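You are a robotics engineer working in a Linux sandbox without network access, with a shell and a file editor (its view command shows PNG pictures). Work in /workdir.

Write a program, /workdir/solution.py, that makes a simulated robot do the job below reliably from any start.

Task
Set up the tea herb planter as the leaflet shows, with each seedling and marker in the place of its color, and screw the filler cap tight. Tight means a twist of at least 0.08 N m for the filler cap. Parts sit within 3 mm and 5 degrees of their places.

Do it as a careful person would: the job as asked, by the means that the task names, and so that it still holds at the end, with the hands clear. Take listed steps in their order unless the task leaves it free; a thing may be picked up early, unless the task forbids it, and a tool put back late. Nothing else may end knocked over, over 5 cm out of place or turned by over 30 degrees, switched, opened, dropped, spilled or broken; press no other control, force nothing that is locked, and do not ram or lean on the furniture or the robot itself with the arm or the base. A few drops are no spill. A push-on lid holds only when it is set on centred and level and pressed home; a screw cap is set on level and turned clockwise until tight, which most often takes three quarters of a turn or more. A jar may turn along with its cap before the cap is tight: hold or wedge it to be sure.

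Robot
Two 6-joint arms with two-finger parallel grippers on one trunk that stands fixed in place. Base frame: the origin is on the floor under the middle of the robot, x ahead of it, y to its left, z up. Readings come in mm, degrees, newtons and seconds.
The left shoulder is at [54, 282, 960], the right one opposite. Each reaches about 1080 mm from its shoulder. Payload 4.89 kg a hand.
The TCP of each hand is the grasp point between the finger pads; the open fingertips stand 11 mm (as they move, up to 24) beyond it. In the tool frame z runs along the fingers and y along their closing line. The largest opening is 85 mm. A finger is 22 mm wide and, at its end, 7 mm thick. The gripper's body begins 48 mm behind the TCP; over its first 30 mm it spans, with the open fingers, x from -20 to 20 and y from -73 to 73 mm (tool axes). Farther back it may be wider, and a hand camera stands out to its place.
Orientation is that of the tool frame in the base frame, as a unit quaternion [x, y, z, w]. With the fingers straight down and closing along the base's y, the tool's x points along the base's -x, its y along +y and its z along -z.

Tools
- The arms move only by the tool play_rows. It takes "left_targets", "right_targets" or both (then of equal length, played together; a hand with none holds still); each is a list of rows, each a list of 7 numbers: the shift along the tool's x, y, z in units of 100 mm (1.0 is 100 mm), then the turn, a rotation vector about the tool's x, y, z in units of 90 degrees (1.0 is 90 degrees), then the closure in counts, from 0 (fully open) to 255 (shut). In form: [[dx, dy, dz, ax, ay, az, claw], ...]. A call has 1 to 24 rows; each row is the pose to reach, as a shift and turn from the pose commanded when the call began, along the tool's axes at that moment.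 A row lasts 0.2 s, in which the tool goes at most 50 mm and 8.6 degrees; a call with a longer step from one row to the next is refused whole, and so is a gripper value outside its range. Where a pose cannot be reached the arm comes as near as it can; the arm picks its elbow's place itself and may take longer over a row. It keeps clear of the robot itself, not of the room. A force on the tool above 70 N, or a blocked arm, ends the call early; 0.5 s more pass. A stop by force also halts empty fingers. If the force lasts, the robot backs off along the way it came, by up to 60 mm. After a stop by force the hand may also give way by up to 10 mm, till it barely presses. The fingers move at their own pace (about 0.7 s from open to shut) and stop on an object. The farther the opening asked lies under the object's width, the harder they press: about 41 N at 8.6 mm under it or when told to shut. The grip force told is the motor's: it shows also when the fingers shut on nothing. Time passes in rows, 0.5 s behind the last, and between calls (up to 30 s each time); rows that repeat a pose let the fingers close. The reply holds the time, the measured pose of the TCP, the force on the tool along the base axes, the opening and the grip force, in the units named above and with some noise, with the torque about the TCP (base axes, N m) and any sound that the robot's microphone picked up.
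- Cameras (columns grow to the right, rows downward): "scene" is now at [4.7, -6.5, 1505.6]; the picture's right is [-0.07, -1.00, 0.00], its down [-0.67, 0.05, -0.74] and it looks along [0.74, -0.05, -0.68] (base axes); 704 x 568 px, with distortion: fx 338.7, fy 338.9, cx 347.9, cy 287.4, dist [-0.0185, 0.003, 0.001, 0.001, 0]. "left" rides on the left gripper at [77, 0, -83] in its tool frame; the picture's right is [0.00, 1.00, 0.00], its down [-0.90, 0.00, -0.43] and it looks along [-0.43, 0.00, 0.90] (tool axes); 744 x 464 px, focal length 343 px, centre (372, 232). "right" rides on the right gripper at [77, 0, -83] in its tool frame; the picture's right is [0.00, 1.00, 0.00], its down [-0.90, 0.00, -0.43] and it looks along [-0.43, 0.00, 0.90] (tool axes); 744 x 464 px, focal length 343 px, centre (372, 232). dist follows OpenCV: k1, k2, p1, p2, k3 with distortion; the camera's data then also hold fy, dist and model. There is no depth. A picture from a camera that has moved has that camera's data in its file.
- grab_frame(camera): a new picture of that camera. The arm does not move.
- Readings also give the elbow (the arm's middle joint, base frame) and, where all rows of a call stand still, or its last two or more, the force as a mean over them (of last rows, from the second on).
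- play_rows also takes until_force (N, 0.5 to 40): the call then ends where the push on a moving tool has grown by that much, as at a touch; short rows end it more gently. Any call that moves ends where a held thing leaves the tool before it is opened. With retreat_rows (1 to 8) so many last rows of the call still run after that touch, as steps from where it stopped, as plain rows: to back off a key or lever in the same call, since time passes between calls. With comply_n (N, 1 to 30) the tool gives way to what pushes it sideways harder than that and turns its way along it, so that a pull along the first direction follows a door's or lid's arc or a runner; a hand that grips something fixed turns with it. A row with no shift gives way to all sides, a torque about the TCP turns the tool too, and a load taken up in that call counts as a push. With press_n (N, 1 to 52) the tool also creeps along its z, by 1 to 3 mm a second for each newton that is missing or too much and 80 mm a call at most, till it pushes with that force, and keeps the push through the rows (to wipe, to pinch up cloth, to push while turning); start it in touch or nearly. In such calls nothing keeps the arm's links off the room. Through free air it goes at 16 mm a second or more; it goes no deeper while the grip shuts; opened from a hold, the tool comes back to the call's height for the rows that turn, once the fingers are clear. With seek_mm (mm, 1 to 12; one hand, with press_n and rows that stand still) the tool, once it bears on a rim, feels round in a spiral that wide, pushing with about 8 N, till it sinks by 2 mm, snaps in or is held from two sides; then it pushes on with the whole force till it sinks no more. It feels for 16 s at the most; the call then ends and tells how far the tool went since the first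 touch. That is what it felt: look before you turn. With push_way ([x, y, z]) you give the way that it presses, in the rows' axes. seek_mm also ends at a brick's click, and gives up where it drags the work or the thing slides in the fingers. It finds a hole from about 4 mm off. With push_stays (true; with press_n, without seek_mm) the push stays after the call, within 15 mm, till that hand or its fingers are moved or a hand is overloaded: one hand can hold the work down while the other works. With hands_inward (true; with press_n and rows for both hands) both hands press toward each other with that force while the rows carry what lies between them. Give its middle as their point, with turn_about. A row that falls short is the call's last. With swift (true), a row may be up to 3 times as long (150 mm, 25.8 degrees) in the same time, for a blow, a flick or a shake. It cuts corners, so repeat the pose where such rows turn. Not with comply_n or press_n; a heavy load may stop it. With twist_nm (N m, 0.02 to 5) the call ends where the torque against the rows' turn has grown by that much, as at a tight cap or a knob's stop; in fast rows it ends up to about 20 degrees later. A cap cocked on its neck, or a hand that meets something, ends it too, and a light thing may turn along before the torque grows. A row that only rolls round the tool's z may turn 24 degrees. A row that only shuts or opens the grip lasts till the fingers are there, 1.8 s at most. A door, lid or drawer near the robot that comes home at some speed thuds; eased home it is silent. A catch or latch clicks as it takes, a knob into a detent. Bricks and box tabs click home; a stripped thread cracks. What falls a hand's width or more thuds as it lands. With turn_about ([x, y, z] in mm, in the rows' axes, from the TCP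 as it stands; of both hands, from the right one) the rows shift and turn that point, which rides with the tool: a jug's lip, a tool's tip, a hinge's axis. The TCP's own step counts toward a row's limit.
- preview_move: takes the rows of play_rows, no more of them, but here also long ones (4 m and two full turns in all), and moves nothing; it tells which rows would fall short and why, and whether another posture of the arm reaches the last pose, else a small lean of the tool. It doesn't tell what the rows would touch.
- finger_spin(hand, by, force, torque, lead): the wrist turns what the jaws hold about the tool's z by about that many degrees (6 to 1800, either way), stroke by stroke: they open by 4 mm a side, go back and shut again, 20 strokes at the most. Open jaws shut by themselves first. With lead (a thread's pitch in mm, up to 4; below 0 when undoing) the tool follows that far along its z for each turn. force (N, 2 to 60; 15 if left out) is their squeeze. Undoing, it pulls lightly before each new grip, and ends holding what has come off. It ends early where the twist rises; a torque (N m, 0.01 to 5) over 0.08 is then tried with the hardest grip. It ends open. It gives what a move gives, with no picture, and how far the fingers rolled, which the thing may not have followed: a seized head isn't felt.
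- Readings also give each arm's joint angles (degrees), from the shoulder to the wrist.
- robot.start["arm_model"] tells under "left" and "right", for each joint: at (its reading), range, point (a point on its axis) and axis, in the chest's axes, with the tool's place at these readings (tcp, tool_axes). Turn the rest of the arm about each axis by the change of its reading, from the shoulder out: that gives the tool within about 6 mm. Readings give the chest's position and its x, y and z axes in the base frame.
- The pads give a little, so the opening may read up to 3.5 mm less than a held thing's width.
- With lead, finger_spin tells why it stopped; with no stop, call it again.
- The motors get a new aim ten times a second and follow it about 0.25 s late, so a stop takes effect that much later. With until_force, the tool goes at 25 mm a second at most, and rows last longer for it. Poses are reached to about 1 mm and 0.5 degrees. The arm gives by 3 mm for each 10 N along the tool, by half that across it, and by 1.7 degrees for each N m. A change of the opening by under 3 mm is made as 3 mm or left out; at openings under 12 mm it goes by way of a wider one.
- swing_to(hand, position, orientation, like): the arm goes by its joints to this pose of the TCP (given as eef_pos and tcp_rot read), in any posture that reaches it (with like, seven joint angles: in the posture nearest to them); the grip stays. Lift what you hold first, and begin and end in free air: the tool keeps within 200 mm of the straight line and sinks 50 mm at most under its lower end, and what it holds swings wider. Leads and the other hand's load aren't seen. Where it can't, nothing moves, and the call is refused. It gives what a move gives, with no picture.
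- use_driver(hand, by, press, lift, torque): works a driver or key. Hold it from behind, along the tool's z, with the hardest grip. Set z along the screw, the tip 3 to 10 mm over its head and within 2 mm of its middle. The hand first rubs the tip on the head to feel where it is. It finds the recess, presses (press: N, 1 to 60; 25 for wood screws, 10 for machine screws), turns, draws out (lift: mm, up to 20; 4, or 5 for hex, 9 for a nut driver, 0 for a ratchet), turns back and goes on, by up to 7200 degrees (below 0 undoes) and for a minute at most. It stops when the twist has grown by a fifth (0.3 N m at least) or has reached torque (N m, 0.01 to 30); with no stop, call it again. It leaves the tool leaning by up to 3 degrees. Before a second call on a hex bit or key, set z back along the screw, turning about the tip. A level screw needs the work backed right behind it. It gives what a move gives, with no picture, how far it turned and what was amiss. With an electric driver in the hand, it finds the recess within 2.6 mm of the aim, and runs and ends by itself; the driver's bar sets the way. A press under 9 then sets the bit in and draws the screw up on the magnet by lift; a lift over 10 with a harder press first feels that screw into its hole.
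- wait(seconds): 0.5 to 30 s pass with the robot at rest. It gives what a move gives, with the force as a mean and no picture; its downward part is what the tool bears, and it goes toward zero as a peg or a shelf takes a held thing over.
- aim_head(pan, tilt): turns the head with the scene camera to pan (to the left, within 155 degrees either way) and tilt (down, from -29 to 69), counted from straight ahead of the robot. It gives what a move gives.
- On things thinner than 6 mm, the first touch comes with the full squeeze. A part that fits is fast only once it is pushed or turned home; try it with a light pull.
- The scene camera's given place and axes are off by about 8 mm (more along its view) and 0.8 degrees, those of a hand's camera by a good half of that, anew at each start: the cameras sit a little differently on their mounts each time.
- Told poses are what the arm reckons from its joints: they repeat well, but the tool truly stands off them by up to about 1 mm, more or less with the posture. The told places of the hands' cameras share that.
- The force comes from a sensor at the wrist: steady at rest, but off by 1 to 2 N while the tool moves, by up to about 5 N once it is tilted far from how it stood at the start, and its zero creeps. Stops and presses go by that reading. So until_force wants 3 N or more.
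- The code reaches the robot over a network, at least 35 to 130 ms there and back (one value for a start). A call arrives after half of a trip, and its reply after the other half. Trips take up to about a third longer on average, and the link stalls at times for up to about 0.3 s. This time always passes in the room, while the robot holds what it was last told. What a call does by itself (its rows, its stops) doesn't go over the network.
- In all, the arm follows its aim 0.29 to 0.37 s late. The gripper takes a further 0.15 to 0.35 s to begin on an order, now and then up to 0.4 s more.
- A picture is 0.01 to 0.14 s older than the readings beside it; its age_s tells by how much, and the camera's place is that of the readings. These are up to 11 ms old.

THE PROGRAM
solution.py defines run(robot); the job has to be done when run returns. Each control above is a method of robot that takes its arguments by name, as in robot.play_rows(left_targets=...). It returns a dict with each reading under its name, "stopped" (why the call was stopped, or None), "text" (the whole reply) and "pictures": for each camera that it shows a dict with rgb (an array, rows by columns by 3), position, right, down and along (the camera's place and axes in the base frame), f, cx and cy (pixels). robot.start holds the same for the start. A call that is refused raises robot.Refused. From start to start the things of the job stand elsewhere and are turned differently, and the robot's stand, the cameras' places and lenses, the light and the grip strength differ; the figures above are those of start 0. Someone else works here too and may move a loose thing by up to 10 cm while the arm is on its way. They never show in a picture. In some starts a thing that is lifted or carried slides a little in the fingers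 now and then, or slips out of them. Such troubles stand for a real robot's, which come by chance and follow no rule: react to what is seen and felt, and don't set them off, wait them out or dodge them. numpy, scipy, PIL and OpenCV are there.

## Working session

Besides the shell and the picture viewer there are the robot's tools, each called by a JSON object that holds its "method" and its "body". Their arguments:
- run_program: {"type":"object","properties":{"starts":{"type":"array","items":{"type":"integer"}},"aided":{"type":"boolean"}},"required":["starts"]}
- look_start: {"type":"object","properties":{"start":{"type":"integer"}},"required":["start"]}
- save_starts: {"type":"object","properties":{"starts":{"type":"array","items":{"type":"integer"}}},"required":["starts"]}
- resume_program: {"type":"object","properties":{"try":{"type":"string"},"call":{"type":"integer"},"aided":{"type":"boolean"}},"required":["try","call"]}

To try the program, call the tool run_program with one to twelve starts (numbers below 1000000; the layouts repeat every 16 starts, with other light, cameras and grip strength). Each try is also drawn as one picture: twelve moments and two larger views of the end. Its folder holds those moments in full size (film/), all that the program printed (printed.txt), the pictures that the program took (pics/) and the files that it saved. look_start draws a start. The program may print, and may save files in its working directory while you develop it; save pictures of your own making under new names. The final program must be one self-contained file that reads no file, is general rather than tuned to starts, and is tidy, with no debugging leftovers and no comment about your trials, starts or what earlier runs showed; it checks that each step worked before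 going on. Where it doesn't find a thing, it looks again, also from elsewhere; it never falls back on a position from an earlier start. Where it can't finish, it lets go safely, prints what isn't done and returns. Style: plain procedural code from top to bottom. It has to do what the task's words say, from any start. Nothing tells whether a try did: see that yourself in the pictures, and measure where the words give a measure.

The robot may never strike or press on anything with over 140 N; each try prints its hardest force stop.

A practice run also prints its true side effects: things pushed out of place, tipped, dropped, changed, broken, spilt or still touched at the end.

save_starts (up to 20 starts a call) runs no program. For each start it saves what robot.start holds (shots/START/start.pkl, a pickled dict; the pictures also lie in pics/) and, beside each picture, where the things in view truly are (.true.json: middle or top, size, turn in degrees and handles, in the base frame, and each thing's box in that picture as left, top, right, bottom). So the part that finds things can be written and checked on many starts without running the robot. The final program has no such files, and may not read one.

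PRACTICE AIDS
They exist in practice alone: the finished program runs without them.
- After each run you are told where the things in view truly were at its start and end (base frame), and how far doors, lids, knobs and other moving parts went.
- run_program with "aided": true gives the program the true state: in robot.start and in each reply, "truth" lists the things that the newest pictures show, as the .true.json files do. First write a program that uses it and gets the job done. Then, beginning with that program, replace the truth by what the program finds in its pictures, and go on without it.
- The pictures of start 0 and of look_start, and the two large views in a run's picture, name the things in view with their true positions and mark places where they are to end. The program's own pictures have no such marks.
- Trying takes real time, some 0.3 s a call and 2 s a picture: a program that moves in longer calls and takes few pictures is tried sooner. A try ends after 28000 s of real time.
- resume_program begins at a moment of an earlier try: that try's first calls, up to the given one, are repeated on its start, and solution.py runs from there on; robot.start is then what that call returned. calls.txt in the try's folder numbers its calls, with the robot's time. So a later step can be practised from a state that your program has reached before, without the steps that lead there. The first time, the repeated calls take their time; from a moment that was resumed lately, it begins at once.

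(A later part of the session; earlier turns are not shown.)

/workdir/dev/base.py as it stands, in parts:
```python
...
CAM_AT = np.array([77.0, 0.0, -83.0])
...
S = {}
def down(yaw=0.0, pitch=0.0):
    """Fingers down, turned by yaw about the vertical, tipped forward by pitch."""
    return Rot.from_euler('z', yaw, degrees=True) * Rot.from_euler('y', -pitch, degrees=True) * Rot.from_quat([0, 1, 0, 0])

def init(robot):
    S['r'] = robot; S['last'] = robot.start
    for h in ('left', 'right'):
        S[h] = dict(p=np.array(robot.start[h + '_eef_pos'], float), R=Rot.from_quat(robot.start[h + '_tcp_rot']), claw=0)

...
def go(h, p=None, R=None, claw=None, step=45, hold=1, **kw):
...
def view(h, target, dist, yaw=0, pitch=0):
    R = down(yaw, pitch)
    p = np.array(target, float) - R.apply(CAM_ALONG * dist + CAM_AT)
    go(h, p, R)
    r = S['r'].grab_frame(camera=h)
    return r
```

{"method": "run_program", "body": {"starts": [0], "aided": true}}

```text
start 0: the program ran to its end; ended at 44 s after 38 calls; force stops 0; side effects: none; picture: runs/003_start0/film.png
truly, at the start (base frame, mm): planter trough middle [953.0, -47.0, 776.0], turned -91.0 degrees; planter deck middle [746.0, -75.0, 758.0], turned -89.0 degrees; filler strainer middle [765.0, 356.0, 760.0], turned -127.0 degrees; net pot middle [720.0, 181.0, 766.0], turned -98.0 degrees; net pot middle [706.0, 289.0, 766.0], turned -87.0 degrees; net pot middle [800.0, 172.0, 766.0], turned -100.0 degrees; net pot middle [790.0, 263.0, 766.0], turned -92.0 degrees; mint seedling middle [840.0, -329.0, 784.0], turned -95.0 degrees; chamomile seedling middle [728.0, -319.0, 784.0], turned -95.0 degrees; lavender seedling middle [895.0, -333.0, 784.0], turned -95.0 degrees; hibiscus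 seedling middle [784.0, -324.0, 784.0], turned -95.0 degrees; seedling dome middle [891.0, 197.0, 763.0], turned -98.0 degrees; seedling dome middle [891.0, 294.0, 763.0], turned -85.0 degrees; seedling dome middle [1013.0, 182.0, 763.0], turned -112.0 degrees; seedling dome middle [1034.0, 302.0, 763.0], turned -89.0 degrees; mint marker middle [779.0, -387.0, 767.0], turned -95.0 degrees
truly, at the end (base frame, mm): planter trough middle [953.0, -47.0, 776.0], turned -91.0 degrees; planter deck middle [746.0, -75.0, 758.0], turned -89.0 degrees; filler strainer middle [765.0, 356.0, 760.0], turned -127.0 degrees; net pot middle [720.0, 181.0, 766.0], turned -98.0 degrees; net pot middle [706.0, 289.0, 766.0], turned -87.0 degrees; net pot middle [800.0, 172.0, 766.0], turned -100.0 degrees; net pot middle [790.0, 263.0, 766.0], turned -92.0 degrees; mint seedling middle [840.0, -329.0, 784.0], turned -95.0 degrees; chamomile seedling middle [728.0, -319.0, 784.0], turned -95.0 degrees; lavender seedling middle [895.0, -333.0, 784.0], turned -95.0 degrees; hibiscus seedling middle [784.0, -324.0, 784.0], turned -95.0 degrees; seedling dome middle [891.0, 197.0, 763.0], turned -98.0 degrees; seedling dome middle [891.0, 294.0, 763.0], turned -85.0 degrees; seedling dome middle [1013.0, 182.0, 763.0], turned -112.0 degrees; seedling dome middle [1034.0, 302.0, 763.0], turned -89.0 degrees; mint marker middle [779.0, -387.0, 767.0], turned -95.0 degrees
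97.0, 763.0], 'size': [50.0, 50.0, 47.0], 'yaw': -98.0, 'tilt': 0, 'foot_top_z': [740.0, 787.0]}, {'name': 'seedling dome', 'centre': [891.0, 294.0, 763.0], 'size': [50.0, 50.0, 47.0], 'yaw': -85.0, 'tilt': 0, 'foot_top_z': [740.0, 787.0]}, {'name': 'seedling dome', 'centre': [1013.0, 182.0, 763.0], 'size': [50.0, 50.0, 47.0], 'yaw': -112.0, 'tilt': 0, 'foot_top_z': [740.0, 787.0]}, {'name': 'seedling dome', 'centre': [1034.0, 302.0, 763.0], 'size': [50.0, 50.0, 47.0], 'yaw': -89.0, 'tilt': 0, 'foot_top_z': [740.0, 787.0]}, {'name': 'mint marker', 'centre': [779.0, -387.0, 767.0], 'size': [42.0, 5.0, 44.0], 'yaw': -95.0, 'tilt': 0, 'foot_top_z': [745.0, 789.0]}]
clock: 1.5
left_eef_pos: [626.7, 263.1, 1097.1]
left_tcp_rot: [0.0, 1.0, 0.0, 0.0]
left_contact_force: [-0.2, 0.0, -0.2]
left_wrist_torque: [0.02, -0.02, 0.0]
left_grip_width: 85.1
left_grip_force: 0.0
left_joint angles: [2.3, 11.2, 0.0, 84.4, 95.6, 90.0, 2.3]
left_elbow: [142.1, 410.1, 1377.1]
right_eef_pos: [620.4, -330.2, 1050.1]
right_tcp_rot: [0.0, 1.0, 0.001, 0.0]
right_contact_force: [-0.1, -0.1, 0.1]
right_wrist_torque: [0.0, 0.01, -0.01]
right_grip_width: 85.1
right_grip_force: 0.0
right_joint angles: [-4.6, 9.4, 0.0, 93.4, 102.8, 89.9, -4.6]
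right_elbow: [130.0, -418.9, 1379.0]
right joints allow a turn about the tool's z of: [180.0, -170.0]
chest position: [0.1, 0.0, 960.0]
chest axes: [[1.0, 0.0, 0.0], [0.0, 1.0, 0.0], [0.0, 0.0, 1.0]]
head pan, tilt: [-4.1, 42.5]
dict_keys(['stopped', 'text', 'clock', 'left_eef_pos', 'left_tcp_rot', 'left_contact_force', 'left_wrist_torque', 'left_grip_width', 'left_grip_force', 'left_joint angles', 'left_elbow', 'right_eef_pos', 'right_tcp_rot', 'right_contact_force', 'right_wrist_torque', 'right_grip_width', 'right_grip_force', 'right_joint angles', 'right_elbow', "right joints allow a turn about the tool's z of", 'chest position', 'chest axes', 'head pan, tilt', 'truth', 'pictures']) dict_keys([])
taken
dict_keys(['stopped', 'text', 'taken', 'truth', 'pictures'])
  go left [1054.4   10.  1004. ] err [-71.5   0.6  18. ] None
  go left [1106.6   90.   994.5] err [-120.6  -75.9   27.6] None
  go left [1106.6  -70.   994.5] err [-120.6   83.4   26.3] None
  go left [1077.3  -70.   953.4] err [-90.7  83.2  66.5] None
  go left [1077.3   90.   953.4] err [-88.9 -73.7  64.4] None
  go left [953.6 280.  911.9] err [-70.   -9.5 -10.2] None
  go right [783.6 -75.  911.9] err [-3.4 -5.3  1.8] None
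  go right [983.6 -50.  951.8] err [-140.2  -11.4  -23.2] None
```

```bash
cd /workdir; ls -R runs/003_start0; cat runs/003_start0/calls.txt | cut -c1-200
```

```text
runs/003_start0:
calls.txt
film
film.png
pics
printed.txt
solution.py

runs/003_start0/film:
00_0s.png
01_5s.png
02_5s.png
03_11s.png
04_17s.png
05_23s.png
06_23s.png
07_29s.png
08_36s.png
09_44s.png
10_44s.png
11_44s.png

runs/003_start0/pics:
000_left.json
000_left.png
000_right.json
000_right.png
000_scene.json
000_scene.png
005_left.json
005_left.png
007_left.json
007_left.png
009_left.json
009_left.png
011_left.json
011_left.png
013_left.json
013_left.png
016_left.json
016_left.png
019_left.json
019_left.png
022_left.json
022_left.png
024_left.json
024_left.png
026_left.json
026_left.png
030_right.json
030_right.png
033_right.json
033_right.png
035_right.json
035_right.png
037_right.json
037_right.png
040_right.json
040_right.png
042_right.json
042_right.png
045_right.json
045_right.png
1 1.5 s play_rows
2 3.2 s play_rows
3 5.4 s play_rows
4 5.5 s grab_frame
5 6.8 s play_rows
6 6.9 s grab_frame
7 7.8 s play_rows
8 7.9 s grab_frame
9 8.8 s play_rows
10 8.8 s grab_frame
11 9.7 s play_rows
12 9.8 s grab_frame
13 10.7 s play_rows
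14 10.7 s grab_frame
15 13.3 s play_rows
16 15.0 s play_rows
17 15.1 s grab_frame
18 17.0 s play_rows
19 17.0 s grab_frame
20 19.1 s play_rows
21 19.2 s grab_frame
22 20.9 s play_rows
23 21.0 s grab_frame
24 23.1 s play_rows
25 26.3 s play_rows
26 26.3 s grab_frame
27 29.2 s play_rows
28 29.3 s grab_frame
29 31.1 s play_rows
30 31.2 s grab_frame
31 33.7 s play_rows
32 33.8 s grab_frame
33 36.0 s play_rows
34 36.0 s grab_frame
35 39.3 s play_rows
36 39.4 s grab_frame
37 44.1 s play_rows
38 44.1 s grab_frame
```

View /workdir/runs/003_start0/film.png

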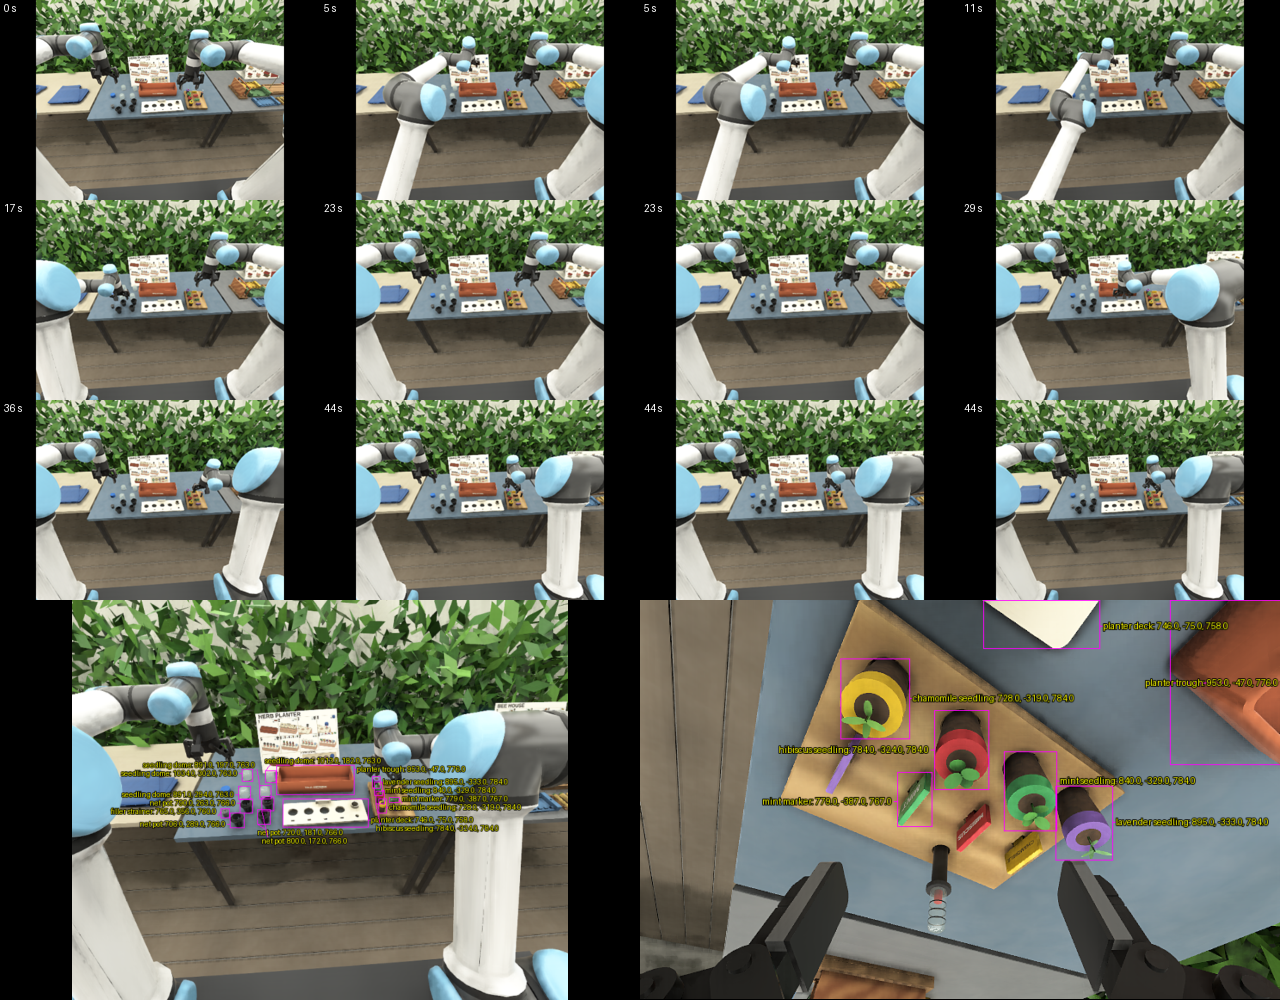

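```bash
cd /workdir; cat > dev/up.py <<'E'
import sys, cv2
# up.py file out scale [rot] [x0 y0 x1 y1]
im=cv2.imread(sys.argv[1]); s=float(sys.argv[3])
if len(sys.argv)>5:
    x0,y0,x1,y1=map(int,sys.argv[5:9]); im=im[y0:y1,x0:x1]
if len(sys.argv)>4 and sys.argv[4]=='1': im=im[::-1,::-1]
cv2.imwrite(sys.argv[2],cv2.resize(im,None,fx=s,fy=s,interpolation=cv2.INTER_CUBIC))
E
cat > dev/grid.py <<'E'
import sys, cv2, numpy as np, os
# grid.py out cols scale files...
cols=int(sys.argv[2]); s=float(sys.argv[3]); ims=[]
for f in sys.argv[4:]:
    im=cv2.imread(f); im=cv2.resize(im,(int(744*s),int(464*s)),interpolation=cv2.INTER_AREA if s<1 else cv2.INTER_CUBIC)
    cv2.putText(im,os.path.basename(f)[:-4],(4,16),0,0.55,(0,255,255),2); ims.append(im)
while len(ims)%cols: ims.append(np.zeros_like(ims[0]))
cv2.imwrite(sys.argv[1],np.vstack([np.hstack(ims[i:i+cols]) for i in range(0,len(ims),cols)]))
E
P=runs/003_start0/pics; python3 dev/up.py $P/007_left.png v/a.png 2.2 1;  python3 dev/grid.py v/b.png 2 1 $P/005_left.png $P/009_left.png $P/013_left.png $P/016_left.png
```

```text
(no output)
```

View /workdir/v/a.png

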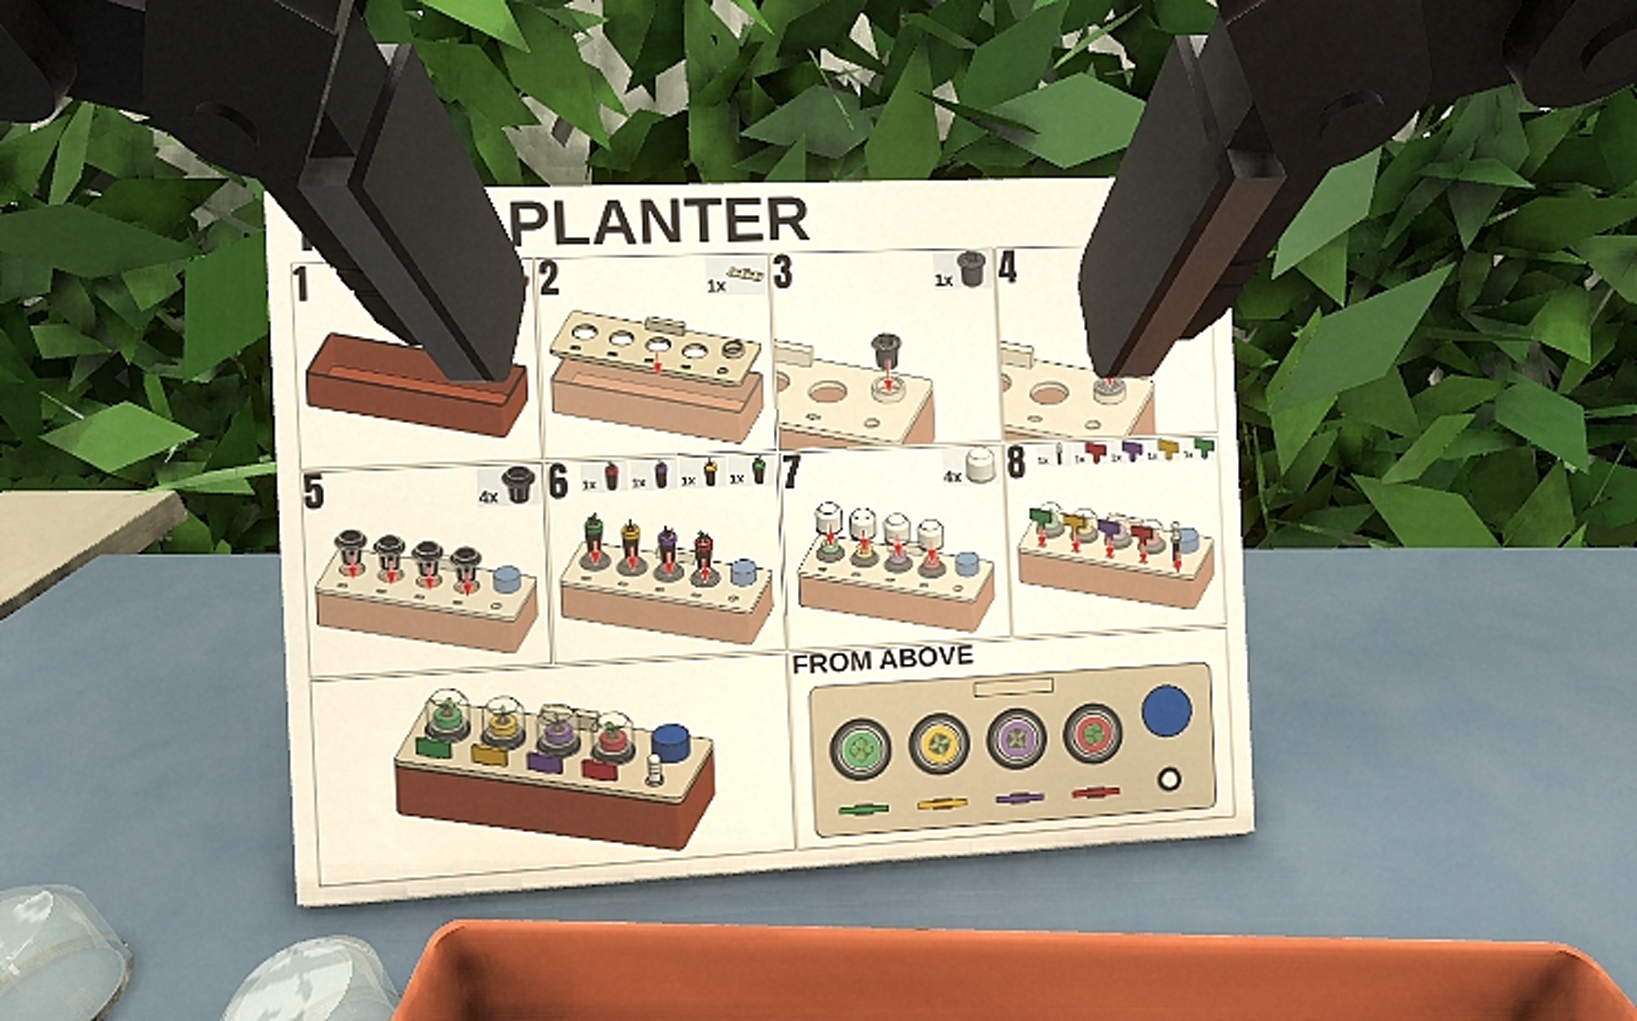

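```bash
cd /workdir; P=runs/003_start0/pics; python3 dev/grid.py v/a.png 2 1.1 $P/019_left.png $P/022_left.png $P/024_left.png $P/026_left.png;  python3 dev/grid.py v/b.png 2 1.1 $P/030_right.png $P/033_right.png $P/035_right.png $P/037_right.png $P/040_right.png $P/042_right.png
```

```text
(no output)
```

View /workdir/v/a.png

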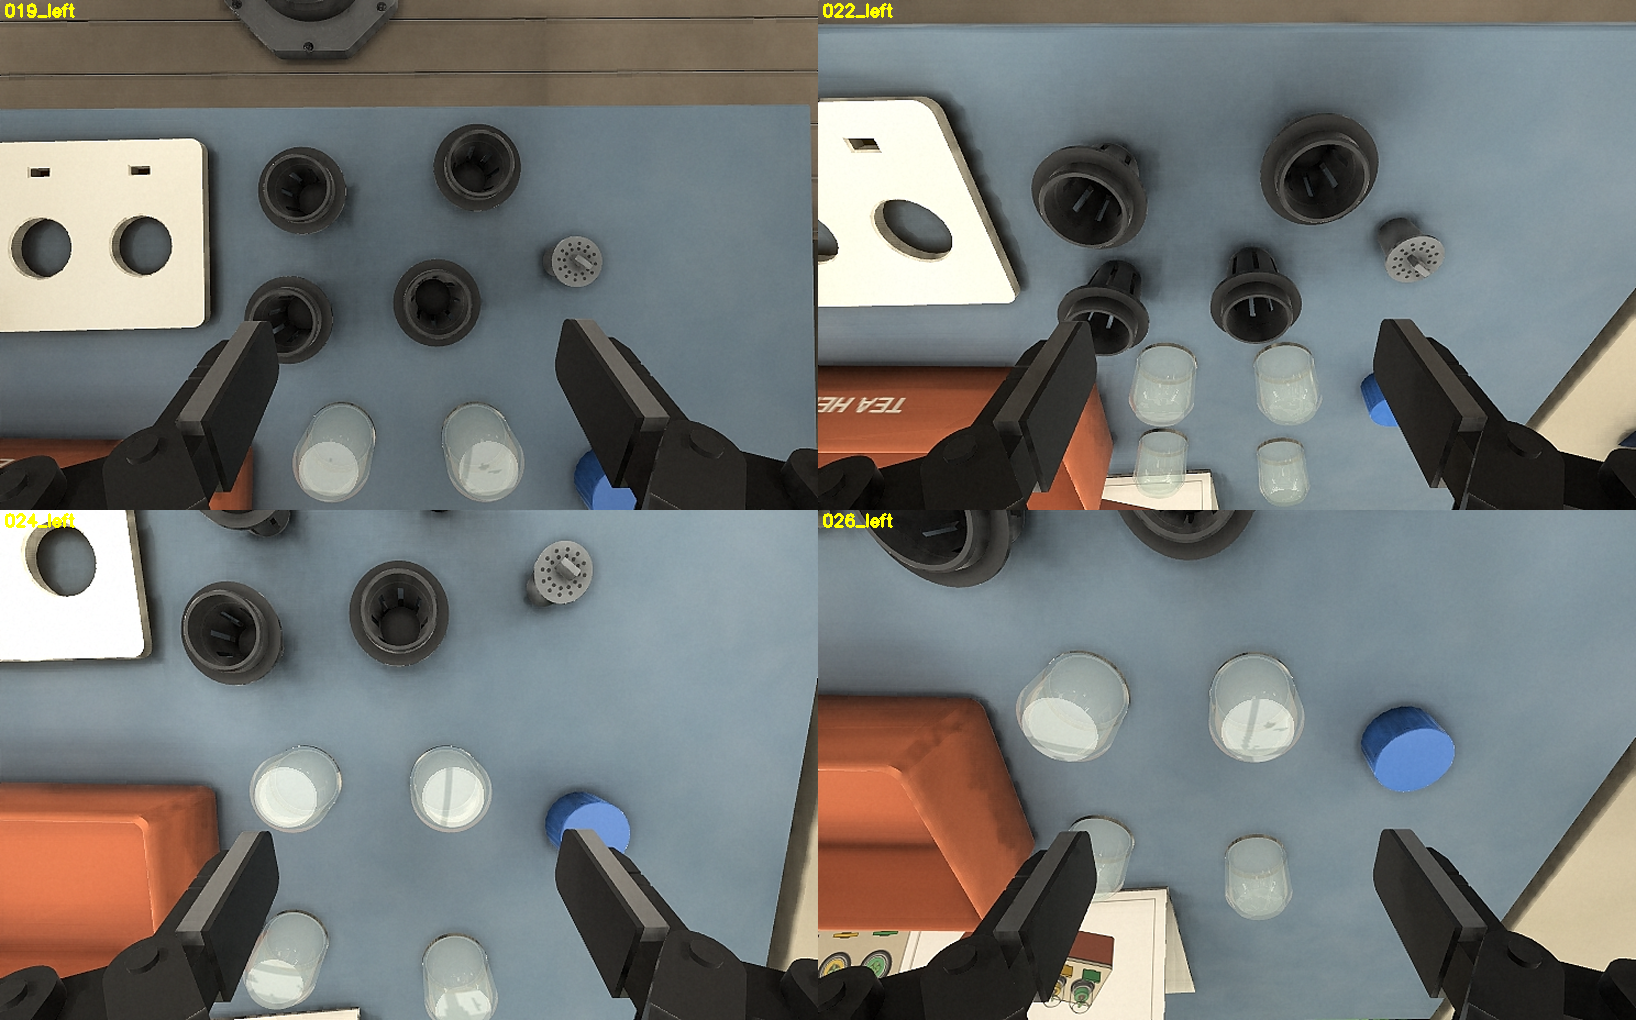

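View /workdir/v/b.png

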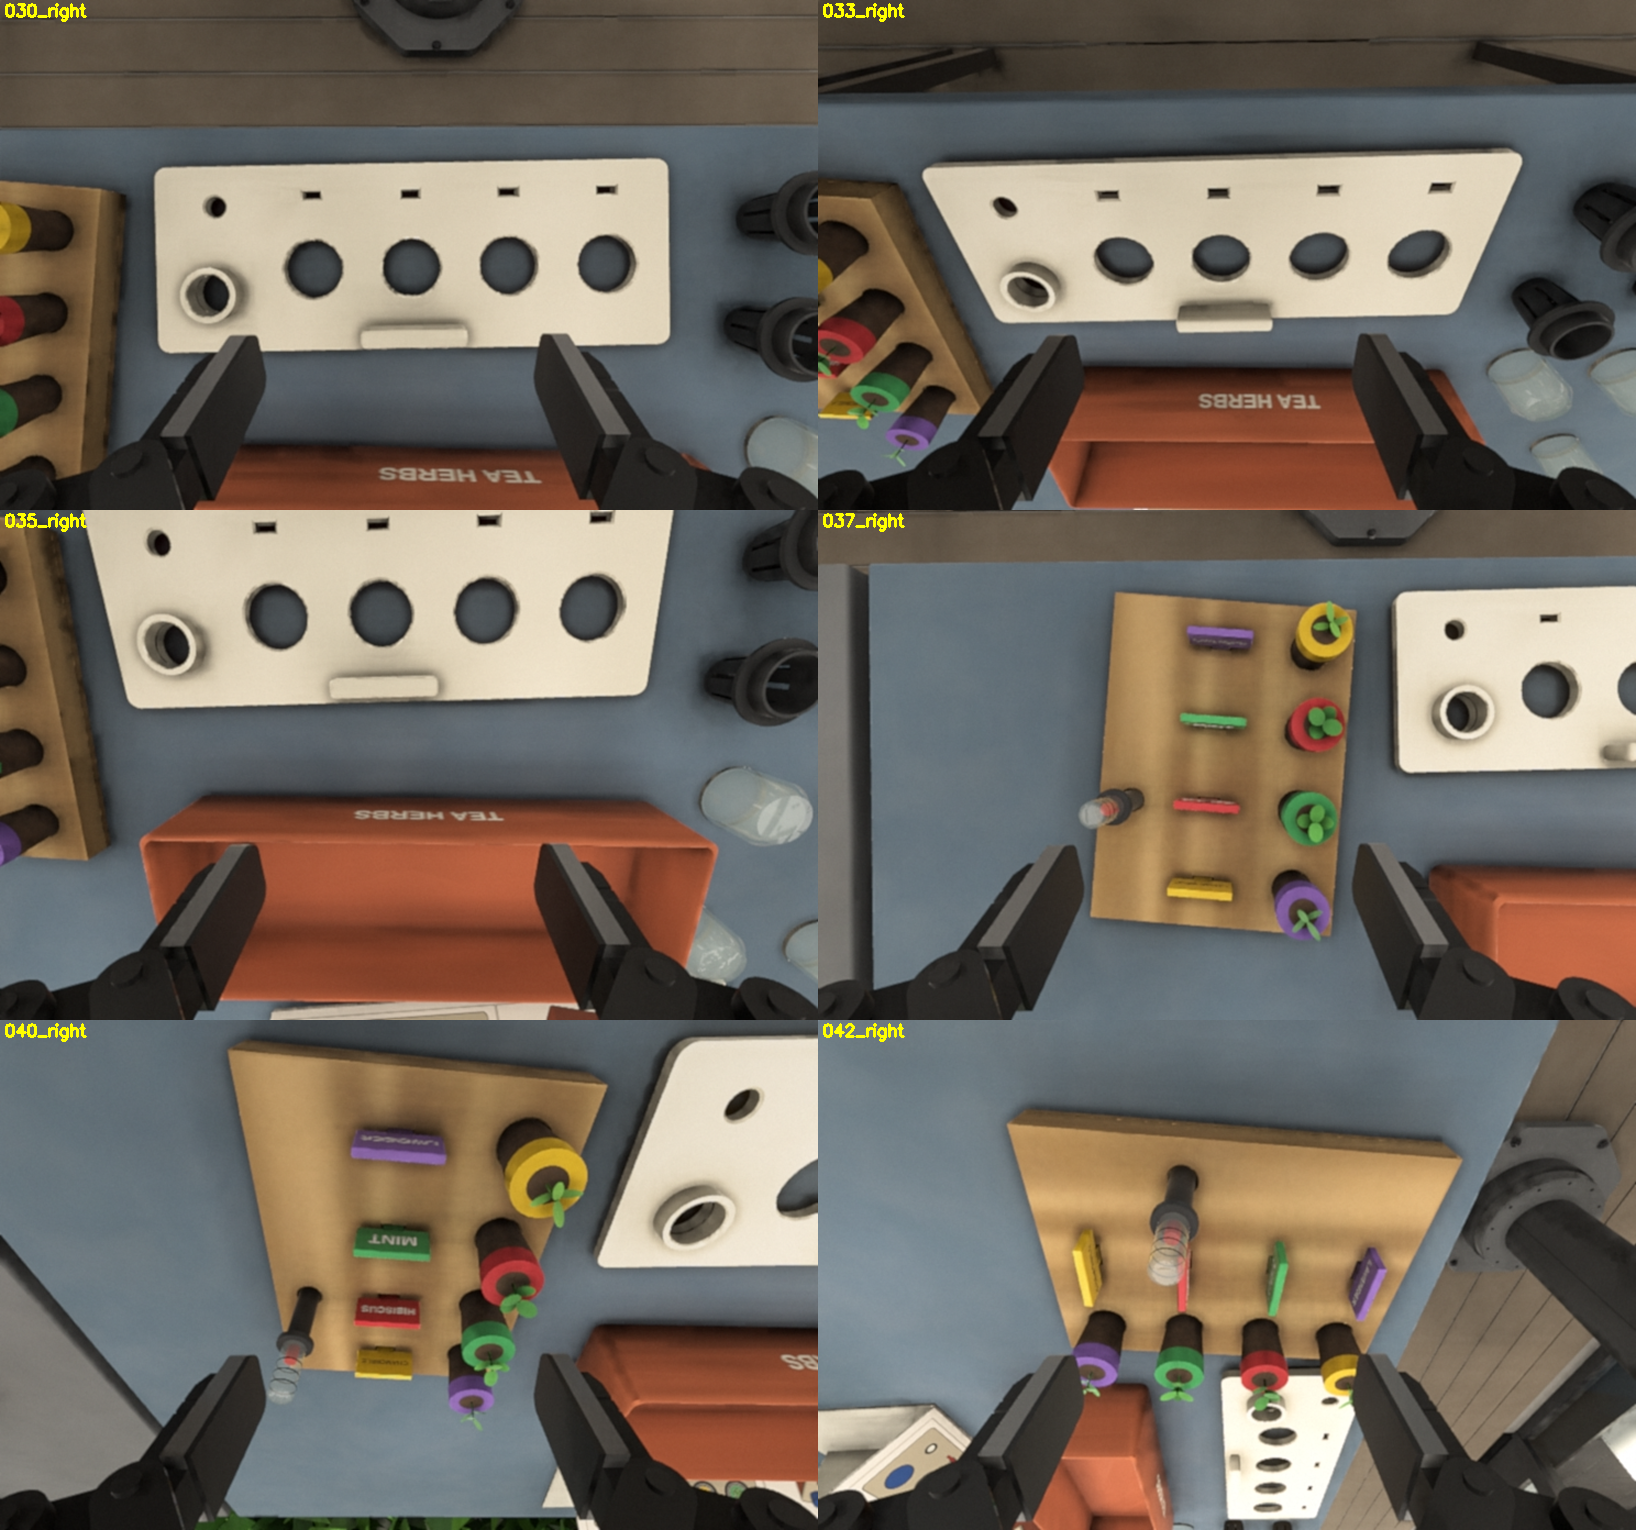

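```bash
cd /workdir; cat > dev/tools.py <<'E'
import numpy as np, cv2, json, pickle, glob, os
from scipy.spatial.transform import Rotation as Rot
from scipy.optimize import least_squares
def load(f):
    f=f[:-4] if f.endswith('.png') else f
    d=json.load(open(f+'.json')); d={k:(np.array(v) if isinstance(v,list) else v) for k,v in d.items()}
    d['rgb']=cv2.imread(f+'.png')[:,:,::-1].copy(); d['name']=os.path.basename(f); return d
def pose(p,c=np.zeros(6)):
    R=np.array([p['right'],p['down'],p['along']]).T
    u,_,vt=np.linalg.svd(R); R=u@vt
    return p['position']+R@c[:3], R@Rot.from_rotvec(c[3:6],degrees=True).as_matrix()
def proj(p,X,c=np.zeros(6),off=-0.5):
    o,R=pose(p,c); x=(np.asarray(X,float)-o)@R
    return np.stack([p['f']*x[...,0]/x[...,2]+p['cx']+off,p['f']*x[...,1]/x[...,2]+p['cy']+off],-1)
def back(p,uv,z,c=np.zeros(6),off=-0.5):
    o,R=pose(p,c); uv=np.asarray(uv,float)
    d=np.stack([(uv[...,0]-p['cx']-off)/p['f'],(uv[...,1]-p['cy']-off)/p['f'],np.ones(uv.shape[:-1])],-1)@R.T
    return o+d*((z-o[2])/d[...,2])[...,None]
def rect(p,o,ex,ey,w,h,res,c=np.zeros(6)):
    a,b=np.meshgrid(np.arange(-w/2,w/2,res),np.arange(-h/2,h/2,res))
    X=np.array(o)+a[...,None]*np.array(ex)+b[...,None]*np.array(ey)
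    uv=proj(p,X,c).astype(np.float32)
    return cv2.remap(p['rgb'],uv[...,0],uv[...,1],cv2.INTER_CUBIC)
def gridon(im,w,h,res,step=10):
    im=im.copy()
    for a in np.arange(-(w//2//step)*step,w/2,step):
        x=int(round((a+w/2)/res)); ov=im.copy(); cv2.line(ov,(x,0),(x,im.shape[0]),(255,0,0) if a==0 else (0,255,255),1); im=cv2.addWeighted(ov,.35,im,.65,0); cv2.putText(im,f'{a:.0f}',(x+1,10),0,0.35,(255,255,0),1)
    for a in np.arange(-(h//2//step)*step,h/2,step):
        y=int(round((a+h/2)/res)); ov=im.copy(); cv2.line(ov,(0,y),(im.shape[1],y),(255,0,0) if a==0 else (0,255,255),1); im=cv2.addWeighted(ov,.35,im,.65,0); cv2.putText(im,f'{-a:.0f}',(1,y-1),0,0.35,(255,255,0),1)
    return im
def save(f,im): cv2.imwrite(f,im[:,:,::-1] if im.ndim==3 else im)
E
cat > dev/m1.py <<'E'
import sys; sys.path.insert(0,'dev')
from tools import *
P='runs/003_start0/pics/'
for s in range(16):
    d=pickle.load(open(f'shots/{s}/start.pkl','rb'))
    out=[]
    for h in ('left','right'):
        p=d['pictures'][h]; R=Rot.from_quat(d[h+'_tcp_rot']).inv()
        out+= [np.round(R.apply(p['position']-np.array(d[h+'_eef_pos'])),1), np.round(R.apply(p['along']),3), p['f'], p['rgb'].shape[:2], p.get('dist')]
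    print(s,*out, d['chest position'], d['pictures']['scene']['f'], d['pictures']['scene']['rgb'].shape)
p=load(P+'030_right')
im=rect(p,[746,-75,752],[0,-1,0],[-1,0,0],400,170,0.25)
save('v/a.png',gridon(im,400,170,0.25))
E
python3 dev/m1.py
```

```text
0 [ 76.4  -0.3 -82.7] [-0.431  0.001  0.902] 343.2 (464, 744) None [ 78.1  -0.5 -83. ] [-0.431  0.001  0.902] 343.2 (464, 744) None [0.1, 0.0, 960.0] 338.7 (568, 704, 3)
1 [ 77.    0.7 -83. ] [-0.431 -0.     0.902] 343.2 (464, 744) None [ 75.5  -0.5 -83.1] [-0.43   0.     0.903] 343.2 (464, 744) None [-0.0, -0.1, 960.0] 335.4 (568, 704, 3)
2 [ 76.8   0.6 -83. ] [-0.43  -0.001  0.903] 343.2 (464, 744) None [ 77.2  -1.  -83.1] [-0.43  -0.     0.903] 343.2 (464, 744) None [0.2, 0.0, 960.1] 282.1 (568, 704, 3)
3 [ 76.8   0.5 -82.9] [-0.431  0.001  0.902] 343.2 (464, 744) None [ 76.5  -1.3 -82.9] [-0.432  0.     0.902] 343.2 (464, 744) None [-0.0, -0.0, 959.9] 310.3 (568, 704, 3)
4 [ 76.4  -0.5 -83. ] [-0.429  0.     0.903] 343.2 (464, 744) None [ 77.4   0.4 -83.1] [-0.43  -0.     0.903] 343.2 (464, 744) None [0.2, -0.0, 960.2] 284.3 (568, 704, 3)
5 [ 76.6  -0.3 -83. ] [-0.429 -0.     0.903] 343.2 (464, 744) None [ 77.1   0.8 -82.6] [-0.431 -0.     0.902] 343.2 (464, 744) None [0.1, 0.2, 960.1] 295.2 (568, 704, 3)
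6 [ 77.2  -0.  -83. ] [-0.429  0.001  0.903] 343.2 (464, 744) None [ 76.    0.7 -83.1] [-0.429  0.001  0.903] 343.2 (464, 744) None [-0.0, -0.2, 960.0] 320.4 (568, 704, 3)
7 [ 77.   -0.5 -83. ] [-0.43  -0.     0.903] 343.2 (464, 744) None [ 76.7   1.  -82.9] [-0.43  -0.     0.903] 343.2 (464, 744) None [-0.0, 0.1, 960.0] 364.9 (568, 704, 3)
8 [ 76.9  -0.7 -83. ] [-0.43   0.     0.903] 343.2 (464, 744) None [ 76.6   1.4 -83.1] [-0.43   0.001  0.903] 343.2 (464, 744) None [-0.1, -0.1, 960.0] 287.8 (568, 704, 3)
9 [ 76.4   0.  -83.1] [-0.431  0.001  0.902] 343.2 (464, 744) None [ 78.    0.1 -82.9] [-0.433  0.001  0.902] 343.2 (464, 744) None [-0.2, -0.0, 960.1] 286.7 (568, 704, 3)
10 [ 76.5   0.1 -83.1] [-0.429  0.002  0.903] 343.2 (464, 744) None [ 77.4  -0.5 -82.9] [-0.429  0.002  0.903] 343.2 (464, 744) None [0.1, -0.1, 959.9] 299.5 (568, 704, 3)
11 [ 76.9   0.6 -83. ] [-0.431 -0.001  0.902] 343.2 (464, 744) None [ 76.6  -0.9 -83. ] [-0.431 -0.001  0.902] 343.2 (464, 744) None [0.1, 0.1, 960.0] 286.4 (568, 704, 3)
12 [ 76.6   0.5 -83.1] [-0.43   0.     0.903] 343.2 (464, 744) None [ 77.5  -1.3 -83.1] [-0.43  -0.     0.903] 343.2 (464, 744) None [0.1, 0.1, 960.0] 318.7 (568, 704, 3)
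13 [ 77.3   0.4 -83. ] [-0.432  0.002  0.902] 343.2 (464, 744) None [ 75.9   0.  -82.8] [-0.431  0.001  0.902] 343.2 (464, 744) None [0.1, -0.1, 959.9] 318.7 (568, 704, 3)
14 [ 77.4  -0.5 -82.8] [-0.431 -0.     0.902] 343.2 (464, 744) None [ 76.2   1.1 -82.8] [-0.432 -0.002  0.902] 343.2 (464, 744) None [-0.0, -0.1, 960.1] 369.4 (568, 704, 3)
15 [ 77.4   0.1 -82.9] [-0.429 -0.002  0.903] 343.2 (464, 744) None [ 75.8  -0.5 -83.1] [-0.428 -0.001  0.904] 343.2 (464, 744) None [0.2, 0.0, 960.1] 329.6 (568, 704, 3)
```

View /workdir/v/a.png

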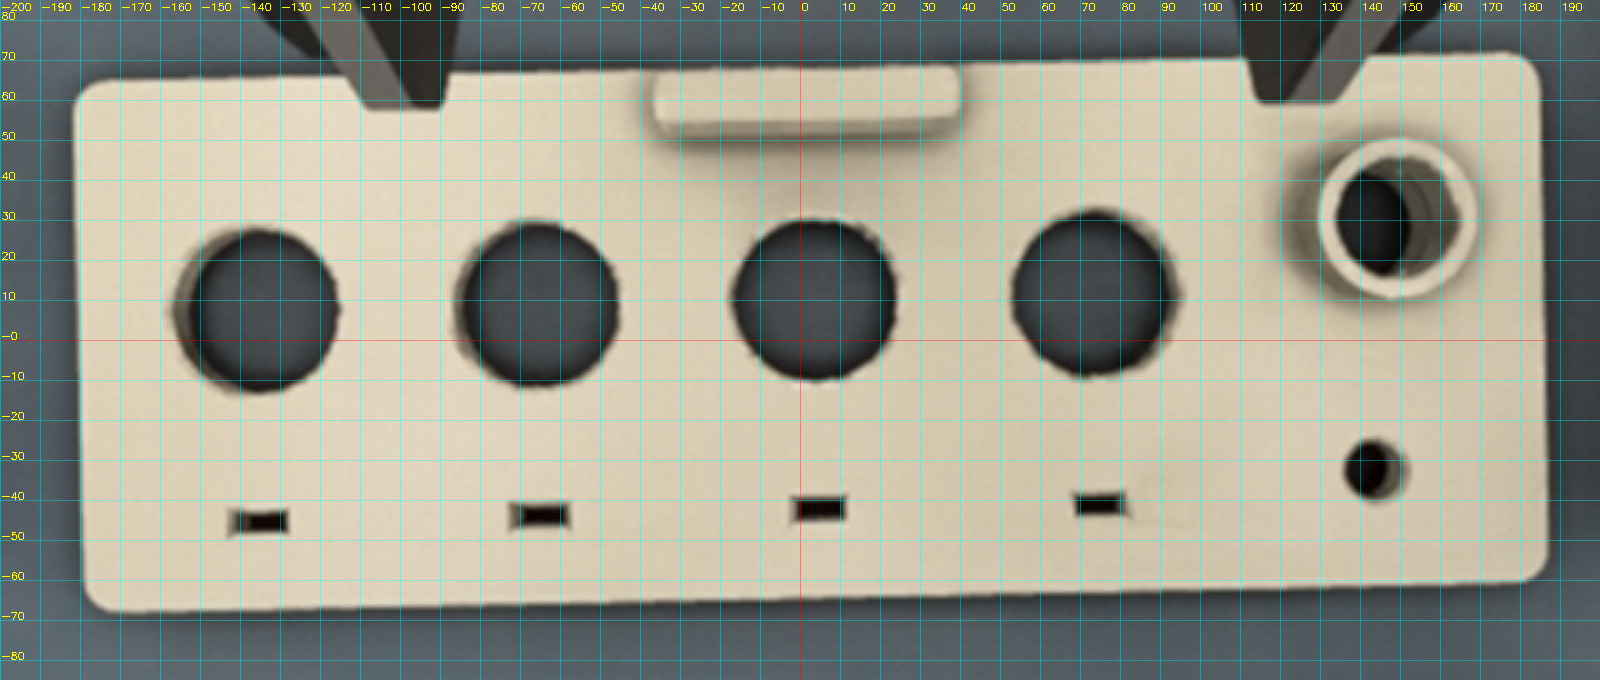

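```bash
cd /workdir; cat >> dev/base.py <<'E'

def look(h, cam, target, up=(0, 0, 1), flip=False):
    """Camera at cam looking at target; picture's down is along -up (or +up if flip)."""
    a = np.array(target, float) - cam; a /= np.linalg.norm(a)
    d = np.array(up, float) * (1 if flip else -1); d = d - a * (d @ a); d /= np.linalg.norm(d)
    Rc = np.array([np.cross(d, a), d, a]).T
    Tc = np.array([[0, 1, 0], [-0.902, 0, -0.431], [-0.431, 0, 0.902]]).T
    R = Rot.from_matrix(Rc @ Tc.T)
    go(h, np.array(cam, float) - R.apply(CAM_AT), R)
    return S['r'].grab_frame(camera=h)

def brief(r, h):
    return f"{h} p {r[h+'_eef_pos']} q {r[h+'_tcp_rot']} F {r[h+'_contact_force']} T {r[h+'_wrist_torque']} w {r[h+'_grip_width']} gf {r[h+'_grip_force']} stop {r['stopped']}"

def extra(r):
    return [l for l in r['text'].split('\n') if not l.startswith(('left', 'right', 'clock', 'chest', 'head'))]

def grip(h, claw):
    r = go(h, claw=claw, hold=1)
    print('grip', claw, brief(r, h), extra(r))
    return r
E
cat dev/base.py > solution.py; cat >> solution.py <<'E'

def run(robot):
    init(robot)
    go('right', [620, -400, 1050])
    for yaw, pitch, dist in [(0, 0, 260), (0, -20, 230), (-70, 0, 250), (60, 0, 250), (-120, -10, 250), (0, 20, 250)]:
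        view('left', [746, -30, 752], dist, yaw, pitch)
    go('left', [720, 470, 950], down())
    for yaw, pitch, dist in [(0, 0, 260), (0, -20, 230), (70, 0, 250), (-60, 0, 250), (120, -10, 250), (0, 20, 250)]:
        view('right', [746, -110, 752], dist, yaw, pitch)
    go('right', [700, -200, 950], down(90))
    go('left', [720, 470, 790])
    for c in (0, 60, 100, 140, 180, 220, 245, 255):
        grip('left', c)
        robot.grab_frame(camera='left')
        go('left', [720, 470, 770])
        r = go('left', [720, 470, 745], step=2, until_force=4, hold=0)
        print(brief(r, 'left'), extra(r))
        r = robot.wait(seconds=0.5); print(brief(r, 'left'))
        go('left', [720, 470, 790], down())
    grip('left', 0)
    go('left', [650, 420, 1000])
    grip('right', 150)
    go('right', [799, -74, 830])
    robot.grab_frame(camera='right')
    go('right', [799, -74, 779], step=15)
    grip('right', 255)
    robot.grab_frame(camera='right')
    r = go('right', [799, -74, 800], step=10); print(brief(r, 'right'), extra(r))
    r = go('right', [760, -90, 1000], step=30); print(brief(r, 'right'), extra(r))
    r = robot.wait(seconds=0.5); print(brief(r, 'right'))
    robot.grab_frame(camera='right')
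    look('left', np.array([700, 330, 960]), [700, -90, 975], flip=True)
    look('left', np.array([700, 300, 900]), [700, -40, 975], flip=True)
    go('left', [650, 420, 1000], down())
    go('right', [720, -330, 1000], step=30)
    go('left', [800, 100, 950], down(-90))
    grip('left', 150)
    go('left', [890, 30, 860])
    robot.grab_frame(camera='left')
    r = go('left', [889.5, 30, 805], step=15); print(brief(r, 'left'))
    grip('left', 255)
    r = go('left', [880, 30, 805], step=2, until_force=20); print(brief(r, 'left'), extra(r))
    if not r['stopped']:
        r = go('left', [670, 10, 805], step=15); print(brief(r, 'left'), extra(r))
    grip('left', 150)
    go('left', S['left']['p'] + [0, 0, 120])
    view('left', [735, -60, 800], 260, 0, -20)
    view('left', [735, -60, 800], 260, -60, 0)
    go('left', [650, 420, 1000], down())
E
```

```text
(no output)
```

{"method": "run_program", "body": {"starts": [0]}}

```text
start 0: the program ran to its end; ended at 160 s after 109 calls; force stops 0; side effects: herb deck is still touched; picture: runs/004_start0/film.png
truly, at the start (base frame, mm): planter trough middle [953.0, -47.0, 776.0], turned -91.0 degrees; planter deck middle [746.0, -75.0, 758.0], turned -89.0 degrees; filler strainer middle [765.0, 356.0, 760.0], turned -127.0 degrees; net pot middle [720.0, 181.0, 766.0], turned -98.0 degrees; net pot middle [706.0, 289.0, 766.0], turned -87.0 degrees; net pot middle [800.0, 172.0, 766.0], turned -100.0 degrees; net pot middle [790.0, 263.0, 766.0], turned -92.0 degrees; mint seedling middle [840.0, -329.0, 784.0], turned -95.0 degrees; chamomile seedling middle [728.0, -319.0, 784.0], turned -95.0 degrees; lavender seedling middle [895.0, -333.0, 784.0], turned -95.0 degrees; hibiscus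 seedling middle [784.0, -324.0, 784.0], turned -95.0 degrees; seedling dome middle [891.0, 197.0, 763.0], turned -98.0 degrees; seedling dome middle [891.0, 294.0, 763.0], turned -85.0 degrees; seedling dome middle [1013.0, 182.0, 763.0], turned -112.0 degrees; seedling dome middle [1034.0, 302.0, 763.0], turned -89.0 degrees; mint marker middle [779.0, -387.0, 767.0], turned -95.0 degrees
truly, at the end (base frame, mm): planter trough middle [733.0, -66.0, 776.0], turned -90.0 degrees; planter deck middle [666.0, -330.0, 977.0], turned -90.0 degrees; filler strainer middle [765.0, 356.0, 760.0], turned -127.0 degrees; net pot middle [720.0, 181.0, 766.0], turned -98.0 degrees; net pot middle [706.0, 289.0, 766.0], turned -87.0 degrees; net pot middle [800.0, 172.0, 766.0], turned -100.0 degrees; net pot middle [790.0, 263.0, 766.0], turned -92.0 degrees; mint seedling middle [840.0, -329.0, 784.0], turned -95.0 degrees; chamomile seedling middle [728.0, -319.0, 784.0], turned -95.0 degrees; lavender seedling middle [895.0, -333.0, 784.0], turned -95.0 degrees; hibiscus seedling middle [784.0, -324.0, 784.0], turned -95.0 degrees; seedling dome middle [891.0, 197.0, 763.0], turned -98.0 degrees; seedling dome middle [891.0, 294.0, 763.0], turned -85.0 degrees; seedling dome middle [1013.0, 182.0, 763.0], turned -112.0 degrees; seedling dome middle [1034.0, 302.0, 763.0], turned -89.0 degrees; mint marker middle [779.0, -387.0, 767.0], turned -95.0 degrees
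.4, -0.4] T [0.05, 0.01, -0.01] w 0.0 gf 33.5 stop None []
  go left [720. 470. 745.] err [-0.1 -0.4 19. ] stopped in row 5 (left hand): the force on the tool changed by as much as was asked; the commanded pose now lies on the row's line, as far along as the tool got
left p [719.9, 469.6, 764.0] q [0.001, 1.0, -0.003, -0.001] F [-0.1, -0.3, 0.9] T [0.02, 0.01, 0.01] w 0.0 gf 32.9 stop stopped in row 5 (left hand): the force on the tool changed by as much as was asked; the commanded pose now lies on the row's line, as far along as the tool got ["stopped in row 5 (left hand): the force on the tool changed by as much as was asked; the commanded pose now lies on the row's line, as far along as the tool got"]
left p [720.0, 469.7, 764.0] q [0.001, 1.0, -0.003, 0.0] F [0.0, -0.6, 0.0] T [0.07, 0.02, 0.01] w 0.0 gf 33.0 stop None
grip 0 left p [719.9, 469.8, 789.7] q [0.002, 1.0, 0.002, 0.0] F [-0.2, -0.8, -0.3] T [0.11, -0.03, -0.01] w 85.1 gf 0.1 stop None []
grip 150 right p [699.9, -200.4, 949.5] q [0.708, -0.706, 0.001, -0.001] F [0.1, -0.9, 0.0] T [0.12, 0.03, 0.0] w 34.8 gf 0.1 stop None []
grip 255 right p [799.2, -74.3, 780.4] q [0.708, -0.706, 0.0, -0.001] F [-0.9, -0.9, 3.9] T [-0.07, -0.09, 0.11] w 12.1 gf 41.0 stop None []
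right p [799.0, -74.4, 800.1] q [0.708, -0.706, 0.002, -0.002] F [0.1, -0.5, -2.7] T [0.09, -0.1, -0.02] w 12.1 gf 40.8 stop None []
right p [760.3, -90.6, 999.6] q [0.708, -0.706, 0.001, -0.001] F [-0.4, -0.4, -2.3] T [0.08, -0.13, -0.03] w 12.1 gf 41.0 stop None []
right p [760.3, -90.6, 999.5] q [0.708, -0.706, 0.002, -0.002] F [-0.2, -0.4, -2.1] T [0.07, -0.12, -0.04] w 12.1 gf 40.9 stop None
grip 150 left p [799.6, 99.7, 948.7] q [0.708, 0.707, 0.001, -0.002] F [0.0, -0.6, -0.3] T [0.07, 0.0, -0.01] w 34.8 gf 0.1 stop None []
left p [889.0, 30.2, 804.1] q [0.708, 0.706, 0.003, -0.001] F [-0.3, -0.8, 0.3] T [0.12, -0.04, 0.01] w 34.8 gf 0.1 stop None
grip 255 left p [888.9, 30.1, 804.2] q [0.71, 0.704, 0.002, -0.001] F [-1.0, -0.5, 0.6] T [0.04, 0.0, -0.21] w 4.0 gf 37.6 stop None []
left p [879.8, 29.9, 804.3] q [0.707, 0.708, 0.003, -0.001] F [0.9, -0.3, 0.5] T [0.07, -0.06, 0.09] w 4.0 gf 37.8 stop None []
left p [669.9, 10.0, 803.9] q [0.706, 0.708, 0.005, -0.001] F [0.8, -0.3, -0.4] T [0.17, -0.01, 0.12] w 4.0 gf 37.9 stop None []
grip 150 left p [670.0, 10.1, 803.9] q [0.706, 0.708, 0.001, 0.001] F [0.5, -0.3, 0.1] T [0.04, 0.06, -0.02] w 34.8 gf 0.1 stop None []
  go left [753.9 -60.  954.4] err [-17.5  13.   -6.5] None
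```

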